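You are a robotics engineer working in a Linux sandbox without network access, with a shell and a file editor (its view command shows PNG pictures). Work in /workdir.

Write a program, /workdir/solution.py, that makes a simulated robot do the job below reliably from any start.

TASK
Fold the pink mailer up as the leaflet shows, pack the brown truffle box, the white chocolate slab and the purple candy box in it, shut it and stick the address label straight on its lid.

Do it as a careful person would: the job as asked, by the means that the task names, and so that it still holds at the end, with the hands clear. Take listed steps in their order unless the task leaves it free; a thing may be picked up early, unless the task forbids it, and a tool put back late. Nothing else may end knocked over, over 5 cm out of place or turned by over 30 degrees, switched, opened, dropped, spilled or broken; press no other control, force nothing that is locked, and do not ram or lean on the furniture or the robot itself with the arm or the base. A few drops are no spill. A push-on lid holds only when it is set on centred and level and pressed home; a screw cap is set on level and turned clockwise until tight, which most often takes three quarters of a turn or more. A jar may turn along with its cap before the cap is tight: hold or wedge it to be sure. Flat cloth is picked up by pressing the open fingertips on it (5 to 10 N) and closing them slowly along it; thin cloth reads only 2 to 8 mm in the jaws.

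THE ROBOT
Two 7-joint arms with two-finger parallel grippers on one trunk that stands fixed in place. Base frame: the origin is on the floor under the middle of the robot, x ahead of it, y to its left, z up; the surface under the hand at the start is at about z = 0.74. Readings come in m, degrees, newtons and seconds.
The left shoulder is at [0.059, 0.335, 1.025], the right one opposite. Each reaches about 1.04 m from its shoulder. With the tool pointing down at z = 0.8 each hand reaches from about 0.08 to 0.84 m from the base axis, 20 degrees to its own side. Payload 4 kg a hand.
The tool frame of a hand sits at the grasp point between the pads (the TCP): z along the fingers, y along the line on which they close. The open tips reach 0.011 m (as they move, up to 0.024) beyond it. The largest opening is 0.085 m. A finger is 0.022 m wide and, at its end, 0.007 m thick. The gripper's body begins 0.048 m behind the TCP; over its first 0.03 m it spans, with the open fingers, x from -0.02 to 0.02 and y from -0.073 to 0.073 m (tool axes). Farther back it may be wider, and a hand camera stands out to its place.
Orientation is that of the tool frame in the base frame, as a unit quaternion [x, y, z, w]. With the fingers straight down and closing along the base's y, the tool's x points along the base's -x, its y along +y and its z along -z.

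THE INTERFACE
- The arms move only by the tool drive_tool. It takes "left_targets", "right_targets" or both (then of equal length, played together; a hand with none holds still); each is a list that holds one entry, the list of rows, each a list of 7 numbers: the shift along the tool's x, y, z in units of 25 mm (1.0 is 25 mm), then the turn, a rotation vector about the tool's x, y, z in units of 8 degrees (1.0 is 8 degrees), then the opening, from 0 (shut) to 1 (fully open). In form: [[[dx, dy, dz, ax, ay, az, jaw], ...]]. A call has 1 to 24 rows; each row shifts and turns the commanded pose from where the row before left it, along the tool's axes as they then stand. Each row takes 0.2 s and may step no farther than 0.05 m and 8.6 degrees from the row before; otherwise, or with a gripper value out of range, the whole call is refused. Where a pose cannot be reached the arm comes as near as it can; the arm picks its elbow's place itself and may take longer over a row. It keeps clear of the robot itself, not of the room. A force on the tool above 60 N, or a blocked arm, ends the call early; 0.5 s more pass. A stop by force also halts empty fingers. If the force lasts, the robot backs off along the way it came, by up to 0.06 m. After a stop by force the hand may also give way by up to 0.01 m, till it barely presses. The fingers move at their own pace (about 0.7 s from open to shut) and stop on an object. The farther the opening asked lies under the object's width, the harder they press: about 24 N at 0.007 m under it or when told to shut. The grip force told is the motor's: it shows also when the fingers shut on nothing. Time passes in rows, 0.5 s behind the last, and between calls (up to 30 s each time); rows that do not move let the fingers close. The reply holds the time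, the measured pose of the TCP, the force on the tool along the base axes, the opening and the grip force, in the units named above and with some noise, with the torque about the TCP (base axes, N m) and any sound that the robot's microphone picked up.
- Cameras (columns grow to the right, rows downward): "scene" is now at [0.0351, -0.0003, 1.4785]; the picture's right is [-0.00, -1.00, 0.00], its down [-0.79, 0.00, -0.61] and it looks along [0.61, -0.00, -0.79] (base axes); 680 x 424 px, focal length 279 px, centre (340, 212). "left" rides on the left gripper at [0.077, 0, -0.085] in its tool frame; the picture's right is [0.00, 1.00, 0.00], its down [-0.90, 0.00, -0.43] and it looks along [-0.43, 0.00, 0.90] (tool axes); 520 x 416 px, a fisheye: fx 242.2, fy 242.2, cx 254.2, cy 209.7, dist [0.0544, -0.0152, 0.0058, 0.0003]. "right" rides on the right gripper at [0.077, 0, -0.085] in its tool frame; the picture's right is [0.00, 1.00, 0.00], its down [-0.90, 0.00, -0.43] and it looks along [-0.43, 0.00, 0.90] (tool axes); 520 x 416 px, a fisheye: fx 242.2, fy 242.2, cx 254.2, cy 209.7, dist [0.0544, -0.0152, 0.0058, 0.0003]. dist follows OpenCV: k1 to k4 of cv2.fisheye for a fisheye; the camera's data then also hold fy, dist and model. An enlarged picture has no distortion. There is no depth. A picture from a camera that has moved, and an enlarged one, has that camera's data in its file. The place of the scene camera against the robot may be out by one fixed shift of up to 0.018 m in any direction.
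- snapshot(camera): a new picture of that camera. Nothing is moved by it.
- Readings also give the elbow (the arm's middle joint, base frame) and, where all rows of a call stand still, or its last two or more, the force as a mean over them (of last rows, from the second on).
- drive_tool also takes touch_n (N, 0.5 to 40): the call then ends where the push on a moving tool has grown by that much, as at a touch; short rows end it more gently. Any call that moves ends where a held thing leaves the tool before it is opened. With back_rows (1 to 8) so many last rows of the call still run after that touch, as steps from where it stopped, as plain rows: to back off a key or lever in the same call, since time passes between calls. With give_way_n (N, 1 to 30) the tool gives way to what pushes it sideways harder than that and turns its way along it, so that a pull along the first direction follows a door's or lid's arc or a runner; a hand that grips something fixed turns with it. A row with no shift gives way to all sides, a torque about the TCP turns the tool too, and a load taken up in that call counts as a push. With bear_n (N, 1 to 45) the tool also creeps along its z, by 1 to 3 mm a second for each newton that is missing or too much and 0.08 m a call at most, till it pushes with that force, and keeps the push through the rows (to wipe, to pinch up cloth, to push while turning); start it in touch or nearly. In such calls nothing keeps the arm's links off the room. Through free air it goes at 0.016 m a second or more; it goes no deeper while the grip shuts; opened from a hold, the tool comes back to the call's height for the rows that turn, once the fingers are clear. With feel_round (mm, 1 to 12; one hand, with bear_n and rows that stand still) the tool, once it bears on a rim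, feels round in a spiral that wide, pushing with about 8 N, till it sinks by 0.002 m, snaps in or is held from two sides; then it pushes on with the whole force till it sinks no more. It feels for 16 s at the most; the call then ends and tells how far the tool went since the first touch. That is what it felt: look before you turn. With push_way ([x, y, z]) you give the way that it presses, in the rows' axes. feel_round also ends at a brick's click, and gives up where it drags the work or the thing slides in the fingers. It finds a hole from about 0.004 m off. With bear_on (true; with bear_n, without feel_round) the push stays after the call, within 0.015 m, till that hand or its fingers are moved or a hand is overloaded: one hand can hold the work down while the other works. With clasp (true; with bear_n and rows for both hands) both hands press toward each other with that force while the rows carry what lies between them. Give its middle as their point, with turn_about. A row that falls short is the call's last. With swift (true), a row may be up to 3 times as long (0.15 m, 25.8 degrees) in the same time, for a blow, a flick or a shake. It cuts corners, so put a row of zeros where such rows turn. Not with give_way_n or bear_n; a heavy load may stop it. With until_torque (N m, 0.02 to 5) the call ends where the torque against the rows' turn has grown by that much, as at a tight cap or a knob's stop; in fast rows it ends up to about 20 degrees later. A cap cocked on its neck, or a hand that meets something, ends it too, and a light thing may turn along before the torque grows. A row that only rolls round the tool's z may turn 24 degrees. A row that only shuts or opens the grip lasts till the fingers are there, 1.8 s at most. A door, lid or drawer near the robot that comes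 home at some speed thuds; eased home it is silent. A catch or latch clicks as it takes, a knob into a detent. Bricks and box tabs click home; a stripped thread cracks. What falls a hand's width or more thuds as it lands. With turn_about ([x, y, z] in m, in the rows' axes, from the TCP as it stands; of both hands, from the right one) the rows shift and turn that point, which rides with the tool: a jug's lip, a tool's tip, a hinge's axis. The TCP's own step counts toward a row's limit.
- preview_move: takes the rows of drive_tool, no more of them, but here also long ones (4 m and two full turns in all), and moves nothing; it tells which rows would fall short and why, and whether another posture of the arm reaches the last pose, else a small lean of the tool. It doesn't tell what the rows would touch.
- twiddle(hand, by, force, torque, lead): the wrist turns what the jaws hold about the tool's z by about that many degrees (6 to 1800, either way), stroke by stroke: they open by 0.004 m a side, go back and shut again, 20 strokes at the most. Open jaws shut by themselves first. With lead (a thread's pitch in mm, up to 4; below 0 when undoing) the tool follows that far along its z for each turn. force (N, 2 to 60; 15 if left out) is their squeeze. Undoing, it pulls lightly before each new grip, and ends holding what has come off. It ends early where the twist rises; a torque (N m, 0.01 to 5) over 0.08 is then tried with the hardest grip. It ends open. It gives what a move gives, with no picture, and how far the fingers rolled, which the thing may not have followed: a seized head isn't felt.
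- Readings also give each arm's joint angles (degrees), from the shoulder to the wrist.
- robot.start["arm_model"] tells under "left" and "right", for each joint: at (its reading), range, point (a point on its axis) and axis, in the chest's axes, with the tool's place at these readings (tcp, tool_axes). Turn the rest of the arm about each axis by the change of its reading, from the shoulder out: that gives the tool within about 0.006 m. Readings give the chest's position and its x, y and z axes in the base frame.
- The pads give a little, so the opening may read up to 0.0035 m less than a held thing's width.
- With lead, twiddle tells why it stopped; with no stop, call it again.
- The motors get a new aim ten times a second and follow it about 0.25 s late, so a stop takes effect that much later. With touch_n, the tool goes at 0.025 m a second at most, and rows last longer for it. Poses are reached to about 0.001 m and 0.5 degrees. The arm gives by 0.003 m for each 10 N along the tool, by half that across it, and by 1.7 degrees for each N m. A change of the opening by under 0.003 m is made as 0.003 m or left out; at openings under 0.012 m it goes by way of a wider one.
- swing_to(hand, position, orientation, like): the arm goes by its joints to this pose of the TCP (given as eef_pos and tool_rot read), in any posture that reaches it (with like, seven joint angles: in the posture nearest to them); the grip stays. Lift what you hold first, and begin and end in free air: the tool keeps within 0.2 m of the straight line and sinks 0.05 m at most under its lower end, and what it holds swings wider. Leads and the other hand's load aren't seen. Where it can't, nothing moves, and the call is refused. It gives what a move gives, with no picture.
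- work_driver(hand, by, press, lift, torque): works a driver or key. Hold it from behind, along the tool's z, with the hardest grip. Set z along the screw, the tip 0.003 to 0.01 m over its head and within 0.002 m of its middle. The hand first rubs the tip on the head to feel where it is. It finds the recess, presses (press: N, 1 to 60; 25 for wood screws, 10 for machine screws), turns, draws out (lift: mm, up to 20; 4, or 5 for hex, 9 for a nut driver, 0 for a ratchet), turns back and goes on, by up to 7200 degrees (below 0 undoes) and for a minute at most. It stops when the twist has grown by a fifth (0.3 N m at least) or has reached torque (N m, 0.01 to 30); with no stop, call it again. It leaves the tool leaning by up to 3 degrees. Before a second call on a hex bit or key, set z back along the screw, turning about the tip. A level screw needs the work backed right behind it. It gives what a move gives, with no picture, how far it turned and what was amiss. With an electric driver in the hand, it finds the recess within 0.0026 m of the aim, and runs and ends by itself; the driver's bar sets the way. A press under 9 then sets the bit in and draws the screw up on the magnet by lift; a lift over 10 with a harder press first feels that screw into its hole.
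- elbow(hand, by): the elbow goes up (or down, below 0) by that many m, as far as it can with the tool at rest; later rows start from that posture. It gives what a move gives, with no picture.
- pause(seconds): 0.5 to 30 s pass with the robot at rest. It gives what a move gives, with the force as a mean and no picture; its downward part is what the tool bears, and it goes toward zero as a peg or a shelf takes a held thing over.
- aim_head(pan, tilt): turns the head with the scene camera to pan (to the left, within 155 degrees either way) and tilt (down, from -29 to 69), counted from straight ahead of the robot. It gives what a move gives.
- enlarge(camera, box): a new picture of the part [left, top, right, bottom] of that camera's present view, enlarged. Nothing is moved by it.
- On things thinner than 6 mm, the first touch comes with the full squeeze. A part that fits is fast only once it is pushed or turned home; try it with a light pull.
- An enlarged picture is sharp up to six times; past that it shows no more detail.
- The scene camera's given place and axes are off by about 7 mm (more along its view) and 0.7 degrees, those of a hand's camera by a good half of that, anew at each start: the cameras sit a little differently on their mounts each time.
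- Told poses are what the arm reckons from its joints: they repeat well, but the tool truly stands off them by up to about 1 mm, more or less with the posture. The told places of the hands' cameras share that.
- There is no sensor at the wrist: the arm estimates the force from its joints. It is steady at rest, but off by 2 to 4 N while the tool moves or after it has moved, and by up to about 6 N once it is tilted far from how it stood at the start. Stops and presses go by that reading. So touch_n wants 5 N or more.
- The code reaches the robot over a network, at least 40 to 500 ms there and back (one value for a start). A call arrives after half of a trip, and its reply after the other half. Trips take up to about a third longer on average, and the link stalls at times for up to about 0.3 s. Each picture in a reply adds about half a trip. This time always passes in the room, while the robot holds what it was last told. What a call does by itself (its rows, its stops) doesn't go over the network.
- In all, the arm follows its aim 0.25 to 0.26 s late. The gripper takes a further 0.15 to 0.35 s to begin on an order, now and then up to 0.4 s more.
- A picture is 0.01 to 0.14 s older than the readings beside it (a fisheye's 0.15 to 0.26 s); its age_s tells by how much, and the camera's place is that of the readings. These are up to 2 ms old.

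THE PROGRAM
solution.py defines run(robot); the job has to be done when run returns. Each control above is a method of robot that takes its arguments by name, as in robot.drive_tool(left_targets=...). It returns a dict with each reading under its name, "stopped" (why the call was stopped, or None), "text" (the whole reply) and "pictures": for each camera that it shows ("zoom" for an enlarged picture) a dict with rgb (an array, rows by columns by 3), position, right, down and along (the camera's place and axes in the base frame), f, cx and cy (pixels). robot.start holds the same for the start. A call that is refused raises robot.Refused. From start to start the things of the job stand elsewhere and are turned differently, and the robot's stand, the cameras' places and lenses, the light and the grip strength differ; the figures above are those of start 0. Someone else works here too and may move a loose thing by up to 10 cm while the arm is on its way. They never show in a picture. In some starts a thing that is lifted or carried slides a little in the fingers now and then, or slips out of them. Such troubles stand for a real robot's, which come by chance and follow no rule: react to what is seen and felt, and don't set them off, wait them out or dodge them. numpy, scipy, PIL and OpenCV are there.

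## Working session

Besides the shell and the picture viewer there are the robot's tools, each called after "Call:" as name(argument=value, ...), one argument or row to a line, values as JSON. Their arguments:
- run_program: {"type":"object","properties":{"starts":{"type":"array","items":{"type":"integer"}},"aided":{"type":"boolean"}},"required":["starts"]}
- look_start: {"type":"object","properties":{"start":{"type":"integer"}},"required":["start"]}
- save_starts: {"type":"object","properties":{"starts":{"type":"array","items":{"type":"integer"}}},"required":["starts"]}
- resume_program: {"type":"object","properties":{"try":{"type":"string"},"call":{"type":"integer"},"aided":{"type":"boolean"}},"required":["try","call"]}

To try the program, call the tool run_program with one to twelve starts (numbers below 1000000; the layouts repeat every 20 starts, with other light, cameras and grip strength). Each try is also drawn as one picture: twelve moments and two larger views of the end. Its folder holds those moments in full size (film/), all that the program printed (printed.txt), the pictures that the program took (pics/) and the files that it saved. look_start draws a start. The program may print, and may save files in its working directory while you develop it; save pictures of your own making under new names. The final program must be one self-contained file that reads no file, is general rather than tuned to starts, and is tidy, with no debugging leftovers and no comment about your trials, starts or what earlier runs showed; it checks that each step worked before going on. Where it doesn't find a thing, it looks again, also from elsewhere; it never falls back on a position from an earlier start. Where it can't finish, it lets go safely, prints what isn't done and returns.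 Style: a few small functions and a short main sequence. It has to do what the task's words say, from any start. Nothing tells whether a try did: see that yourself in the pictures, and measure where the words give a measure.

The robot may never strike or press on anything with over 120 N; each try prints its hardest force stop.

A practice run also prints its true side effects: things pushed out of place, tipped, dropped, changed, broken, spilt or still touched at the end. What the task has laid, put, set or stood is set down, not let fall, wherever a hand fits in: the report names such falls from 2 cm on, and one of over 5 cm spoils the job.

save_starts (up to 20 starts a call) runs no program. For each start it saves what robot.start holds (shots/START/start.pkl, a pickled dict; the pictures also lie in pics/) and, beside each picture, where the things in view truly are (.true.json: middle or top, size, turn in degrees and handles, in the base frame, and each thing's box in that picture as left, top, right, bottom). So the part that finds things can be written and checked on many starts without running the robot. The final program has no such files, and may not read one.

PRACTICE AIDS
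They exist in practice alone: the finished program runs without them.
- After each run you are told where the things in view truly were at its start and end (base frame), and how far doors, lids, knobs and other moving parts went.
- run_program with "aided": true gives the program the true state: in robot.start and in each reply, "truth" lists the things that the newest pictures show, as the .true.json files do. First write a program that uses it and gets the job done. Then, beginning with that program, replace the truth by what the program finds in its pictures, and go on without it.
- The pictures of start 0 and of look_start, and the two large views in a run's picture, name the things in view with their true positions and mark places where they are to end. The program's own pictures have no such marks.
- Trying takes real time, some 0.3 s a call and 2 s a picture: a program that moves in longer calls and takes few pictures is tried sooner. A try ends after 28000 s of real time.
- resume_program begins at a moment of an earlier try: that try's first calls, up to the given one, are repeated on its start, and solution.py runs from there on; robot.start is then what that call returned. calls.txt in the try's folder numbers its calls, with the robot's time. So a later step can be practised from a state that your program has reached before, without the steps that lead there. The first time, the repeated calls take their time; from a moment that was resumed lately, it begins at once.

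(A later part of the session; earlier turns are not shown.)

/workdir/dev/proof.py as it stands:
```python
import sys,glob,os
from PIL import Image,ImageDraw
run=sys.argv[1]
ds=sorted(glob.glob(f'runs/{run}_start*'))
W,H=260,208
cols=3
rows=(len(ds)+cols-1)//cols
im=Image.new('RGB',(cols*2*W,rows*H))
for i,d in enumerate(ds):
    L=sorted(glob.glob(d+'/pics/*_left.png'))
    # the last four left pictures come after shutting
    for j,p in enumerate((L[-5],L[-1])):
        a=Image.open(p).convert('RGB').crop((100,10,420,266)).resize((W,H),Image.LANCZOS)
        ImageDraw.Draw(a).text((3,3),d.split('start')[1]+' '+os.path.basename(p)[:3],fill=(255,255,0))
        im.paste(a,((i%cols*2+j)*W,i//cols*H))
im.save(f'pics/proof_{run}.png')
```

View /workdir/pics/proof_063.png

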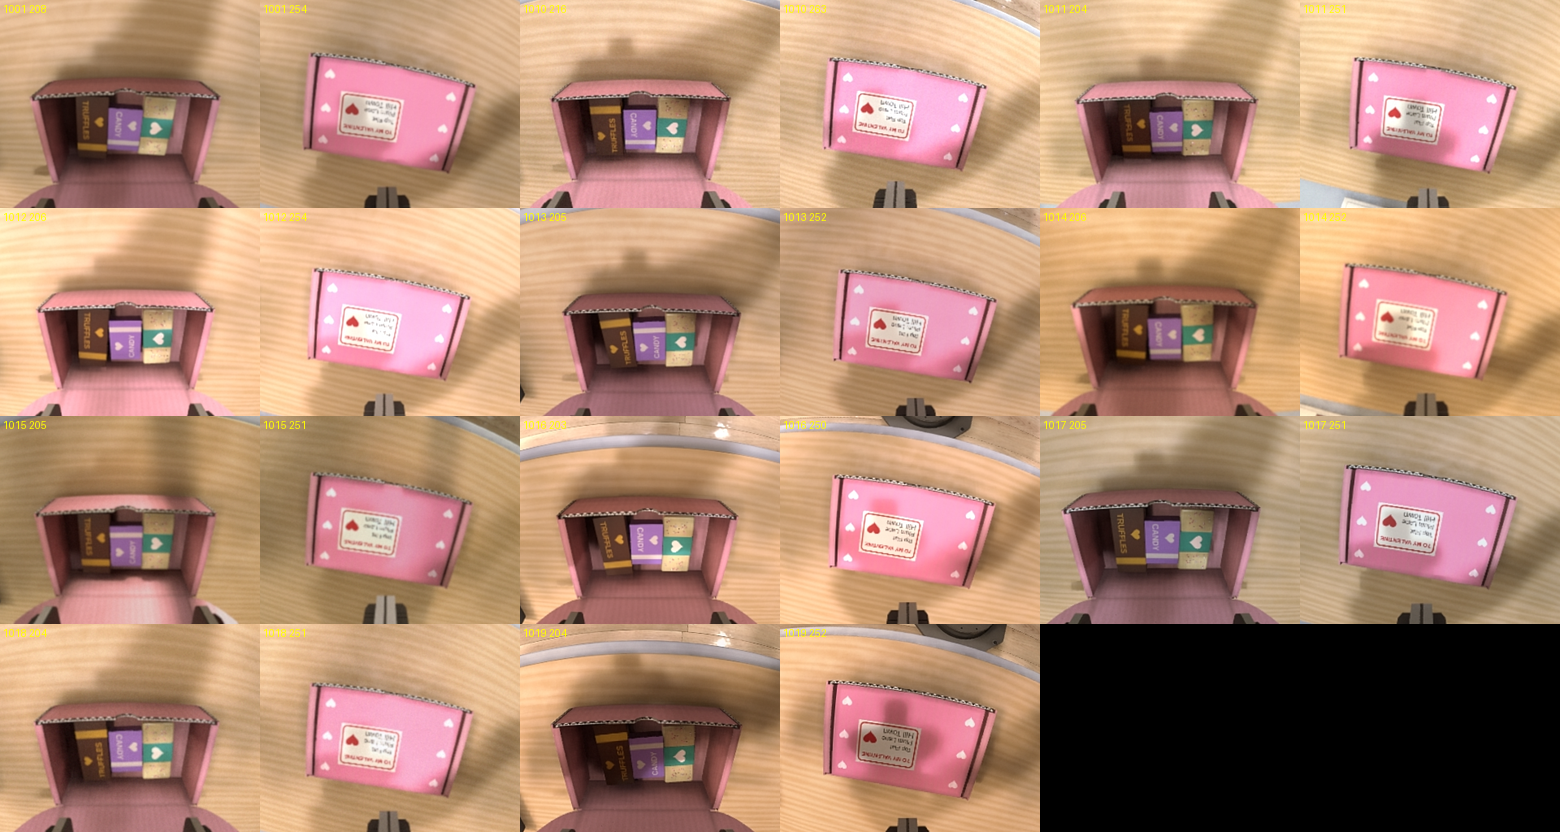

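```bash
cd /workdir && python3 - <<'E'
from PIL import Image,ImageDraw
ids=['179','182','184','187','189','191','194','200']
im=Image.new('RGB',(4*390,2*312))
for i,n in enumerate(ids):
    a=Image.open(f'runs/063_start1010/pics/{n}_left.png').convert('RGB').resize((390,312))
    ImageDraw.Draw(a).text((3,3),n,fill=(255,255,0))
    im.paste(a,(i%4*390,i//4*312))
im.save('pics/extra_1010.png')
E
```

```text
(no output)
```

View /workdir/pics/extra_1010.png

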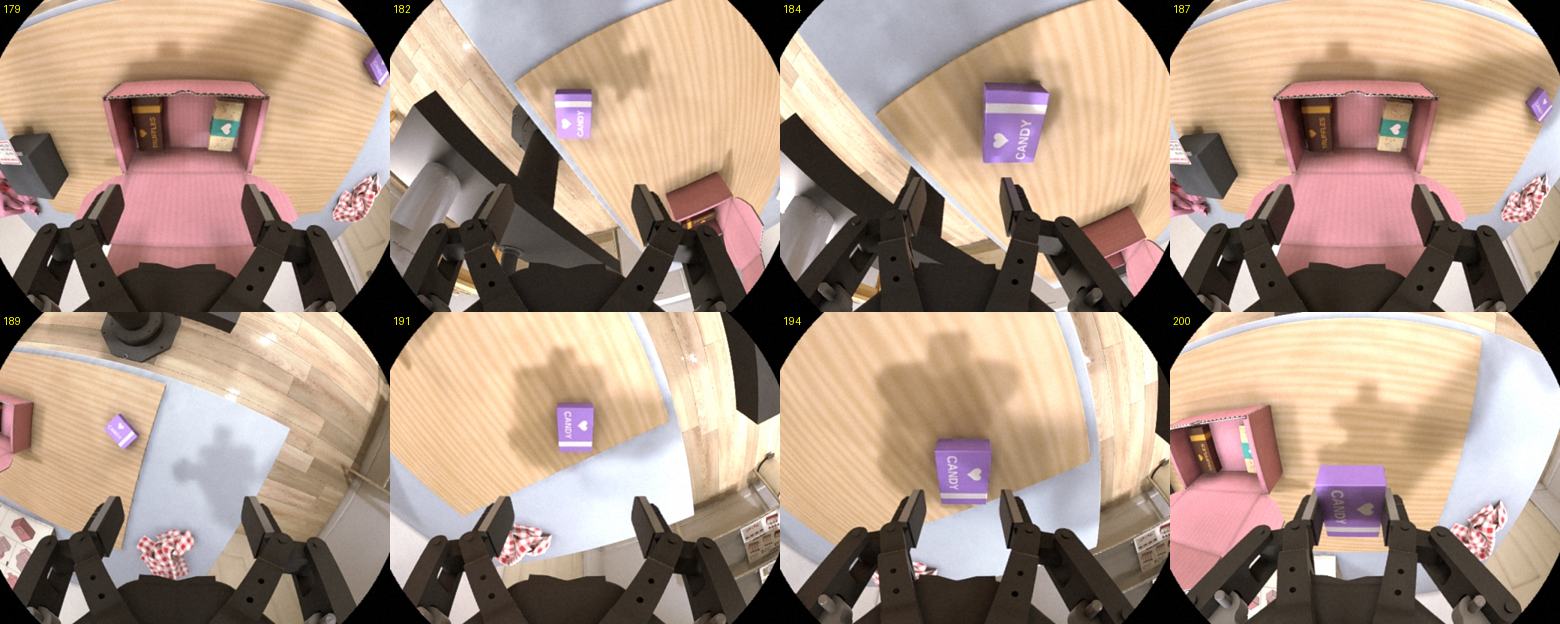

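```bash
cd /workdir; cat dev/dbg.py; cat dev/drop.py
```

```text
# ---------------- development helpers (truth) ----------------
import pickle, time, traceback
ZB=0.748; RESUME=None; FALLBACK=False
_Arms,_Scene=Arms,Scene
def _proj(c,P):
    d=np.asarray(P,float)-c['position']; z=d@c['along']
    return np.stack([c['cx']+c['f']*(d@c['right'])/z,c['cy']+c['f']*(d@c['down'])/z],-1)
def _key(n): return ''.join(w[0] for w in n.split()[2:]).upper()
class Arms(_Arms):
    def __init__(s,robot):
        s.T={}; s.now={}; s.fake=type(robot).__name__=='Fake'; s.ang={}; s.scene=None; s.calls=0; s.tr(robot.start); super().__init__(robot)
        if RESUME and not s.fake:
            for h,(p,q,w) in RESUME['aim'].items(): s.aim[h]=(vec(*p),Rotation.from_quat(q).as_matrix(),w)
    @property
    def box(s): return s.scene.places.get(MAILER,HOME)
    def force(s,h): return vec(*s.read[h+'_contact_force'])
    def holds(s,h,t): return s.fake or super().holds(h,t)
    def move(s,ways,step=0.04,carrying=False,patience=8,**o):
        r=super().move(ways,step,carrying,patience,**o)
        if s.fake and o.get('touch_n')==7: s.read['left_eef_pos']=s.robot.lift(ZB+CARD-s.tip('left')[2]); s.aim['left']=(s.tip('left'),*s.aim['left'][1:]); return False
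        return r
    def note(s,r):
        super().note(r); s.tr(r); s.calls+=1
        if s.fake: return r
        st=dict(clock=round(s.read['clock'],1),aim={h:(p.round(5).tolist(),Rotation.from_matrix(R).as_quat().round(6).tolist(),float(w)) for h,(p,R,w) in s.aim.items()})
        if s.scene: st.update(places={n:(f.origin.round(5).tolist(),float(f.yaw)) for n,f in s.scene.places.items()},board=s.scene.board.origin.tolist(),folds=dict(s.scene.folds),mounts={h:m.tolist() for h,m in s.scene.mounts.items()})
        open('aims.txt','a').write(repr(st)+'\n')
        open('joints.txt','a').write('%.1f %s %s\n'%(s.read['clock'],np.round(s.read['left_joint angles']).astype(int).tolist(),np.round(s.read['right_joint angles']).astype(int).tolist()))
        notes=[l for l in r['text'].split('\n') if l and not l.startswith(('stops so far','clock','left_','right_','chest','head','left joints','right joints'))]
        if notes and not r.get('pictures'): s.out('NOTE t%.0f'%s.read['clock'],' | '.join(notes)[:200].replace('; the commanded pose is now the measured one',''), *[np.round(s.read[h+'_joint angles']).tolist() for h in HANDS if h+' hand out' in r['text']])
        return r
    def out(s,*a):
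        a=[np.round(x,1) if isinstance(x,np.ndarray) else round(x,2) if isinstance(x,float) else x for x in a]
        if s.fake: print(*a)
        else: print(*a,file=open('log.txt','a'))
    def tr(s,r):
        s.now={t['name']:t for t in r.get('truth',[])}; s.T.update(s.now)
    def tbox(s): m=s.T[MAILER]; return Frame((*m['centre'][:2],ZB),s.box.yaw+wrap(m['yaw']+90-s.box.yaw))
    def see(s,at=(0.03,0,0.05),r=0.2):
        if s.fake: return
        P=s.box.point(*at); c=s.robot.start['pictures']['scene'] if 'scene' in s.robot.start.get('pictures',{}) else s.robot.snapshot(camera='scene')['pictures']['scene']
        u=_proj(c,P); k=r*c['f']/((P-c['position'])@c['along'])
        s.tr(s.robot.enlarge(camera='scene',box=[int(u[0]-k),int(u[1]-k*.7),int(u[0]+k),int(u[1]+k*.7)]))
    def ignore(s,n):
        if s.fake: s.robot.off.add(n)
    def placed(s,n,y):
        if s.fake: s.scene.places[n]=Frame(s.box.point(ITEM_X,y,CARD),s.box.yaw)
    def items(s):
        if s.fake or MAILER not in s.T: return
        F=s.tbox(); s.out('items',[(n.split()[1],*np.round(F.local(s.T[n]['centre'])*1000).astype(int).tolist(),round(wrap(s.T[n]['yaw']-F.yaw,180)),s.T[n].get('tilt')) for n in ITEMS if n in s.T])
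    def label(s,tag,F):
        if s.fake or LABEL not in s.T: return
        t=s.T[LABEL]; s.out('  label',tag,'t%.0f'%s.read['clock'],F.local(t['centre'])*1000,'yaw',float(wrap(t['yaw']+90-F.yaw)),'tilt',t.get('tilt'),LABEL in s.now,'R',F.local(s.tip('right'))*1000,np.round(s.force('right')),'w%.1f'%(s.width('right')*1000),'L',np.round(s.force('left')))
    def log(s,tag,hands=HANDS):
        o=['%-8s'%tag,'t%.0f'%s.read['clock']]
        for h in hands:
            if np.linalg.norm(s.tip(h)-s.box.origin)<0.3: o+=[h[0],'%.0f,%.0f,%.0f'%tuple(s.box.local(s.tip(h))*1000),'F%.0f,%.0f,%.0f'%tuple(s.force(h)@s.box.R),'w%.1f'%(s.width(h)*1000)]
        m=s.now.get(MAILER)
        if m: o+=['| d%.0f,%.0f,%.0f'%tuple(s.box.local(m['centre'])*1000),'y%.0f'%wrap(m['yaw']+90-s.box.yaw),'tilt%s'%m.get('tilt')]
        o+=[_key(n)+'=%.0f'%t['now'] for n,t in sorted(s.now.items()) if 'now' in t and (abs(t['now'])>3 or 'back wall' in n)]
        s.out(*[x for x in o if x!='tilt0'])
    def expect(s,skip='',**ang):
        s.ang={**s.ang,**ang}; s.skip=skip
        if s.fake: s.robot.expect(s.box,s.ang,skip.split())
    def expect_none(s,places,shape):
        s.out('way',[(*np.round(p.origin[:2],3).tolist(),round(p.yaw)) for p in places[::max(1,len(places)-1)]])
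        if s.fake: s.robot.pan={}; s.robot.slide(places,shape)
    def sweep(s,angles,hand):
        if s.fake:
            for b in angles: s.expect('TF L BW' if b>200 else '',BW=b,L=0); s.robot.check('sweep%d'%b,[hand])
            s.expect('TF L BW LLW RLW LBE RBE')
_find_board,_label_over_lid=find_board,label_over_lid
class _NoView:
    def remount(s,m): pass
class Scene(_Scene):
    def __init__(s,arms):
        global find_board,label_over_lid,true_grip
        super().__init__(arms); arms.scene=s; s.n=0; s.share=0
        if arms.fake:
            find_board=lambda v,z: Frame((*arms.T['parcel board']['centre'][:2],z),0)
            true_grip=lambda a,v,n,g: g
            label_over_lid=lambda v,box,*a: Frame(box.point(*LABEL_SPOT),box.yaw)
        elif RESUME and 'places' in RESUME:
            s.places={n:Frame(*f) for n,f in RESUME['places'].items()}; s.board=Frame(RESUME['board'],0); s.folds=RESUME['folds']; s.mounts={h:vec(*m) for h,m in RESUME['mounts'].items()}
    def view(s,hand):
        a=s.arms
        if a.fake: a.robot.snapshot(camera=hand); s.latest=_NoView(); return s.latest
        v=super().view(hand); s.n+=1; v.tag='%02d%s'%(s.n,hand[0])
        pickle.dump(dict(pic=v.pic,T=dict(a.T),now=a.now,hand=hand,folds=dict(s.folds),mount=s.mounts[hand].copy(),board=s.board.origin,clock=a.read['clock'],
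                         where=[f.name for f in traceback.extract_stack()[-7:-1]],places={n:(f.origin,f.yaw) for n,f in s.places.items()},read={k:x for k,x in a.read.items() if k not in('pictures','truth')}),open(f'view_{v.tag}.pkl','wb'))
        return v
    def truth(s,name):
        t=s.arms.T.get(name)
        if not t: return None
        z=s.top if name==MAILER else t['centre'][2]-t['size'][2]/2; yaw=t['yaw']+90*(name not in ITEMS)
        last=s.places[name].yaw if name in s.places else 90*(name==MAILER)
        return Frame((*t['centre'][:2],z),last+wrap(yaw-last,360 if name==MAILER else 180))
    def calibrate(s,hand,views):
        if s.arms.fake: return True
        ok=super().calibrate(hand,views); t=s.truth(MAILER)
        if t: s.arms.out('  calibrated',t.local(s.box.origin)*1000,float(s.box.yaw-t.yaw))
        return ok
    def spot(s,view,name):
        a=s.arms
        if a.fake:
            if name not in s.places or name==LABEL: s.places[name]=s.truth(name)
            s.angles={k:v[0] for k,v in s.folds.items()}; return True
        before=s.places.get(name); t0=time.process_time(); ok=super().spot(view,name); t=s.truth(name); o=['  see',view.tag,name.split()[1],'%.2f'%s.share if name==MAILER else '%.3f'%s.share,'%.1fs'%(time.process_time()-t0)]
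        if not ok: o+=['MISSED']
        if t:
            e=lambda f:'%.1f,%.1f,%.1f'%(*t.local(f.origin)[:2]*1000,wrap(f.yaw-t.yaw,180))
            if ok: o+=['err',e(s.places[name])]
            if before: o+=['was',e(before)]
            if ok and name==MAILER: o+=['%s=%.0f'%(k,v) for k,v in s.angles.items() if k in('front','back','lid') and s.folds[k][1]>1]
            if name not in a.now: o+=['(stale)']
            if FALLBACK and ok and name in a.now and np.linalg.norm(t.local(s.places[name].origin)[:2])>.007 and s.mounts['right'].any(): s.places[name]=t; o+=['FELL BACK']
        a.out(*o); return ok

# practice only: lets go of items on the way over the wall, to exercise the recovery
_put=put_item; DROPPED=set()
def put_item(arms,scene,name,grip,y):
    if name in DROPPED or arms.fake: return _put(arms,scene,name,grip,y)
    DROPPED.add(name); rng=np.random.default_rng(int(arms.read['clock']*1000)); box=scene.box
    if not arms.go("left", beside(box), carrying=True): return False
    spot=Frame(box.point(ITEM_X,y,CARD),box.yaw)
    plan=arms.steps('left',[box.pose((-0.02,0.1,0.13),attitude(0,grip[0],180)),item_grip(spot,grip,None,0.09)],0.04,7.5)
    k=int(rng.integers(1,len(plan)-1)); arms.out('LET GO',name,k,len(plan))
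    arms.go('left',*[(p,R,w if i<k else 0.06) for i,(p,R,w) in enumerate(plan)],*jaws(0.06),carrying=True)
    return False
```

Call:
run_program(
  starts=[1020,1021,1022,1023,1024,1025,1026,1027,1028,1029],
)

```text
start 1020: the program ran to its end; ended at 554 s after 213 calls; force stops 0; side effects: none; picture: runs/064_start1020/film.png
truly, at the start (base frame, m): pink mailer middle [0.515, -0.07, 0.749], turned -90.0 degrees; brown truffle box middle [0.516, 0.278, 0.757], turned -104.0 degrees; pink mailer inside top [0.519, -0.07, 0.751], turned -90.0 degrees; white chocolate slab middle [0.74, 0.191, 0.756], turned -23.0 degrees; purple candy box middle [0.744, 0.277, 0.757], turned 39.0 degrees; address label middle [0.563, -0.39, 0.824], turned -90.0 degrees; pink mailer right outer wall middle [0.515, -0.195, 0.749], turned to 0.0 degrees (shut 90.0, open 0.0); pink mailer right wall top middle [0.515, -0.23, 0.749], turned to -0.0 degrees (shut 90.0, open 0.0); pink mailer right back ear middle [0.602, -0.185, 0.749], turned to 0.0 degrees (shut 90.0, open 0.0); pink mailer right front ear middle [0.428, -0.185, 0.749], turned to -0.0 degrees (shut 90.0, open 0.0); pink mailer right inner wall middle [0.515, -0.264, 0.749], turned to -0.0 degrees (shut 90.0, open 0.0); pink mailer back wall middle [0.603, -0.07, 0.749], turned to -0.0 degrees (shut 90.0, open 0.0); pink mailer front wall middle [0.427, -0.07, 0.749], turned to 0.0 degrees (shut 90.0, open 0.0); parcel board middle [0.61, -0.07, 0.744], turned -90.0 degrees; pink mailer right lid wing middle [0.69, -0.175, 0.749], turned to 0.0 degrees (shut 90.0, open 0.0); pink mailer lid middle [0.69, -0.07, 0.749], turned to 0.0 degrees (shut 90.0, open 0.0)
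truly, at the end (base frame, m): pink mailer inside top [0.514, -0.069, 0.751], turned -87.0 degrees; address label middle [0.514, -0.088, 0.812], turned -88.0 degrees; label feeder middle [0.622, -0.39, 0.785], turned -90.0 degrees; pink mailer right wall top middle [0.514, -0.159, 0.812], turned to 91.2 degrees (shut 90.0, open 0.0); pink mailer right outer wall middle [0.514, -0.162, 0.781], turned to 89.6 degrees (shut 90.0, open 0.0); pink mailer right lid wing middle [0.515, -0.15, 0.787], turned to 92.1 degrees (shut 90.0, open 0.0); pink mailer right inner wall middle [0.514, -0.155, 0.781], turned to 88.2 degrees (shut 90.0, open 0.0); red checked napkin middle [0.793, 0.463, 0.76], its own corners [[0.688, 0.487, 0.741], [0.743, 0.412, 0.741], [0.754, 0.384, 0.741], [0.904, 0.533, 0.741]], 26% lying open; pink mailer lid middle [0.51, -0.069, 0.81], turned to 91.5 degrees (shut 90.0, open 0.0); pink mailer front wall middle [0.453, -0.072, 0.781], turned to 89.3 degrees (shut 90.0, open 0.0); pink mailer tuck flap middle [0.456, -0.072, 0.78], turned to 88.1 degrees (shut 90.0, open 0.0); pink mailer back wall middle [0.566, -0.066, 0.781], turned to 90.9 degrees (shut 90.0, open 0.0); pink t-shirt middle [0.766, -0.629, 0.772], its own corners (two of the hem, then the upper outer ends) [[0.771, -0.708, 0.741], [0.762, -0.636, 0.741], [0.864, -0.579, 0.741], [0.689, -0.683, 0.741]], the middle of its top edge [0.788, -0.545, 0.745], 20% lying open; pink mailer left wall top middle [0.505, 0.021, 0.812], turned to 90.9 degrees (shut 90.0, open 0.0); parcel board middle [0.611, -0.07, 0.744], turned -90.0 degrees
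truly, parts that move: pink mailer right outer wall turns from 90 (shut) to 0 (open) degrees: 0 at the start, -0.1 to 90.3 on the way, 89.6 at the end; pink mailer right wall top turns from 90 (shut) to 0 (open) degrees: -0 at the start, -0 to 98.7 on the way, 91.2 at the end; pink mailer right back ear turns from 90 (shut) to 0 (open) degrees: 0 at the start, -38.1 to 169.1 on the way, 89.5 at the end; pink mailer right front ear turns from 90 (shut) to 0 (open) degrees: -0 at the start, -0 to 158.1 on the way, 89.5 at the end; pink mailer right inner wall turns from 90 (shut) to 0 (open) degrees: -0 at the start, -0 to 109.1 on the way, 88.2 at the end; pink mailer back wall turns from 90 (shut) to 0 (open) degrees: -0 at the start, -0.1 to 162.1 on the way, 90.9 at the end; pink mailer front wall turns from 90 (shut) to 0 (open) degrees: 0 at the start, 0 to 89.6 on the way, 89.3 at the end; pink mailer right lid wing turns from 90 (shut) to 0 (open) degrees: 0 at the start, 0 to 172 on the way, 92.1 at the end

start 1021: the program ran to its end; ended at 496 s after 214 calls; force stops 0; side effects: none; picture: runs/064_start1021/film.png
truly, at the start (base frame, m): pink mailer middle [0.512, -0.006, 0.749], turned 139.0 degrees; brown truffle box middle [0.329, 0.265, 0.757], turned -128.0 degrees; pink mailer inside top [0.509, -0.009, 0.751], turned 139.0 degrees; white chocolate slab middle [0.459, 0.252, 0.756], turned -139.0 degrees; purple candy box middle [0.589, 0.342, 0.757], turned 131.0 degrees; address label middle [0.463, -0.34, 0.824], turned -90.0 degrees; pink mailer left back ear middle [0.542, -0.147, 0.749], turned to 0.0 degrees (shut 90.0, open 0.0); pink mailer left lid wing middle [0.476, -0.207, 0.749], turned to 0.0 degrees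 (shut 90.0, open 0.0); pink mailer back wall middle [0.454, -0.072, 0.749], turned to -0.0 degrees (shut 90.0, open 0.0); pink mailer left outer wall middle [0.606, -0.088, 0.749], turned to 0.0 degrees (shut 90.0, open 0.0); pink mailer left wall top middle [0.633, -0.111, 0.749], turned to -0.0 degrees (shut 90.0, open 0.0); pink mailer lid middle [0.397, -0.137, 0.749], turned to 0.0 degrees (shut 90.0, open 0.0); pink mailer left inner wall middle [0.658, -0.133, 0.749], turned to -0.0 degrees (shut 90.0, open 0.0); parcel board middle [0.51, -0.02, 0.744], turned -90.0 degrees; label feeder middle [0.521, -0.34, 0.785], turned -90.0 degrees; pink mailer tuck flap middle [0.343, -0.2, 0.749], turned to 0.0 degrees (shut 90.0, open 0.0)
truly, at the end (base frame, m): pink mailer inside top [0.508, -0.024, 0.751], turned -88.0 degrees; address label middle [0.511, -0.045, 0.812], turned -87.0 degrees; label feeder middle [0.521, -0.34, 0.785], turned -90.0 degrees; red checked napkin middle [0.693, 0.513, 0.76], its own corners [[0.588, 0.537, 0.741], [0.643, 0.462, 0.741], [0.654, 0.434, 0.741], [0.804, 0.583, 0.741]], 26% lying open; pink t-shirt middle [0.666, -0.579, 0.772], its own corners (two of the hem, then the upper outer ends) [[0.671, -0.658, 0.741], [0.662, -0.586, 0.741], [0.764, -0.529, 0.741], [0.589, -0.633, 0.741]], the middle of its top edge [0.688, -0.495, 0.745], 20% lying open; pink mailer right wall top middle [0.508, -0.114, 0.812], turned to 90.7 degrees (shut 90.0, open 0.0); pink mailer right outer wall middle [0.508, -0.117, 0.781], turned to 89.6 degrees (shut 90.0, open 0.0); pink mailer right lid wing middle [0.509, -0.106, 0.787], turned to 90.2 degrees (shut 90.0, open 0.0); pink mailer right inner wall middle [0.508, -0.11, 0.781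], turned to 88.6 degrees (shut 90.0, open 0.0); pink mailer left wall top middle [0.5, 0.066, 0.812], turned to 92.1 degrees (shut 90.0, open 0.0); pink mailer left outer wall middle [0.5, 0.07, 0.781], turned to 89.6 degrees (shut 90.0, open 0.0); pink mailer left inner wall middle [0.5, 0.062, 0.781], turned to 87.3 degrees (shut 90.0, open 0.0); pink mailer left lid wing middle [0.502, 0.055, 0.787], turned to 97.3 degrees (shut 90.0, open 0.0); pink mailer lid middle [0.505, -0.024, 0.81], turned to 91.5 degrees (shut 90.0, open 0.0)
truly, parts that move: pink mailer left back ear turns from 90 (shut) to 0 (open) degrees: 0 at the start, -78.2 to 164.4 on the way, 89.5 at the end; pink mailer left lid wing turns from 90 (shut) to 0 (open) degrees: 0 at the start, -0.2 to 153.8 on the way, 97.3 at the end; pink mailer back wall turns from 90 (shut) to 0 (open) degrees: -0 at the start, -0 to 162.6 on the way, 90.9 at the end; pink mailer left outer wall turns from 90 (shut) to 0 (open) degrees: 0 at the start, -5.5 to 90.3 on the way, 89.6 at the end; pink mailer left wall top turns from 90 (shut) to 0 (open) degrees: -0 at the start, -0.4 to 99 on the way, 92.1 at the end; pink mailer lid turns from 90 (shut) to 0 (open) degrees: 0 at the start, -1.7 to 91.5 on the way, 91.5 at the end; pink mailer left inner wall turns from 90 (shut) to 0 (open) degrees: -0 at the start, -0 to 109.6 on the way, 87.3 at the end; pink mailer tuck flap turns from 90 (shut) to 0 (open) degrees: 0 at the start, -1 to 113.3 on the way, 88.1 at the end

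start 1022: the program ran to its end; ended at 532 s after 215 calls; force stops 0; side effects: none; picture: runs/064_start1022/film.png
truly, at the start (base frame, m): pink mailer middle [0.515, -0.07, 0.749], turned -90.0 degrees; brown truffle box middle [0.588, 0.251, 0.757], turned 85.0 degrees; pink mailer inside top [0.519, -0.07, 0.751], turned -90.0 degrees; white chocolate slab middle [0.424, 0.239, 0.756], turned -162.0 degrees; purple candy box middle [0.726, 0.225, 0.757], turned -26.0 degrees; address label middle [0.563, -0.39, 0.824], turned -90.0 degrees; pink mailer right outer wall middle [0.515, -0.195, 0.749], turned to 0.0 degrees (shut 90.0, open 0.0); pink mailer left inner wall middle [0.515, 0.124, 0.749], turned to -0.0 degrees (shut 90.0, open 0.0); pink mailer right wall top middle [0.515, -0.23, 0.749], turned to -0.0 degrees (shut 90.0, open 0.0); pink mailer right inner wall middle [0.515, -0.264, 0.749], turned to -0.0 degrees (shut 90.0, open 0.0); pink mailer right front ear middle [0.428, -0.185, 0.749], turned to -0.0 degrees (shut 90.0, open 0.0); pink mailer left wall top middle [0.515, 0.09, 0.749], turned to -0.0 degrees (shut 90.0, open 0.0); pink mailer right back ear middle [0.602, -0.185, 0.749], turned to 0.0 degrees (shut 90.0, open 0.0); pink mailer left outer wall middle [0.515, 0.055, 0.749], turned to 0.0 degrees (shut 90.0, open 0.0); pink mailer front wall middle [0.427, -0.07, 0.749], turned to 0.0 degrees (shut 90.0, open 0.0); pink mailer back wall middle [0.603, -0.07, 0.749], turned to -0.0 degrees (shut 90.0, open 0.0)
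truly, at the end (base frame, m): pink mailer inside top [0.51, -0.073, 0.751], turned -88.0 degrees; address label middle [0.51, -0.093, 0.812], turned -89.0 degrees; label feeder middle [0.622, -0.39, 0.785], turned -90.0 degrees; pink mailer right wall top middle [0.51, -0.163, 0.812], turned to 90.6 degrees (shut 90.0, open 0.0); pink mailer right outer wall middle [0.51, -0.167, 0.781], turned to 89.6 degrees (shut 90.0, open 0.0); pink mailer right lid wing middle [0.511, -0.155, 0.787], turned to 90.7 degrees (shut 90.0, open 0.0); pink mailer right inner wall middle [0.51, -0.159, 0.781], turned to 88.8 degrees (shut 90.0, open 0.0); red checked napkin middle [0.793, 0.463, 0.76], its own corners [[0.688, 0.487, 0.741], [0.743, 0.412, 0.741], [0.754, 0.384, 0.741], [0.904, 0.533, 0.741]], 26% lying open; pink mailer lid middle [0.507, -0.073, 0.81], turned to 91.5 degrees (shut 90.0, open 0.0); pink mailer back wall middle [0.562, -0.071, 0.781], turned to 90.9 degrees (shut 90.0, open 0.0); pink mailer front wall middle [0.449, -0.075, 0.781], turned to 89.4 degrees (shut 90.0, open 0.0); pink mailer tuck flap middle [0.452, -0.075, 0.78], turned to 88.1 degrees (shut 90.0, open 0.0); pink t-shirt middle [0.766, -0.629, 0.772], its own corners (two of the hem, then the upper outer ends) [[0.771, -0.708, 0.741], [0.762, -0.636, 0.741], [0.864, -0.579, 0.741], [0.689, -0.683, 0.741]], the middle of its top edge [0.788, -0.545, 0.745], 20% lying open; pink mailer left wall top middle [0.503, 0.017, 0.812], turned to 90.8 degrees (shut 90.0, open 0.0); parcel board middle [0.611, -0.07, 0.744], turned -90.0 degrees
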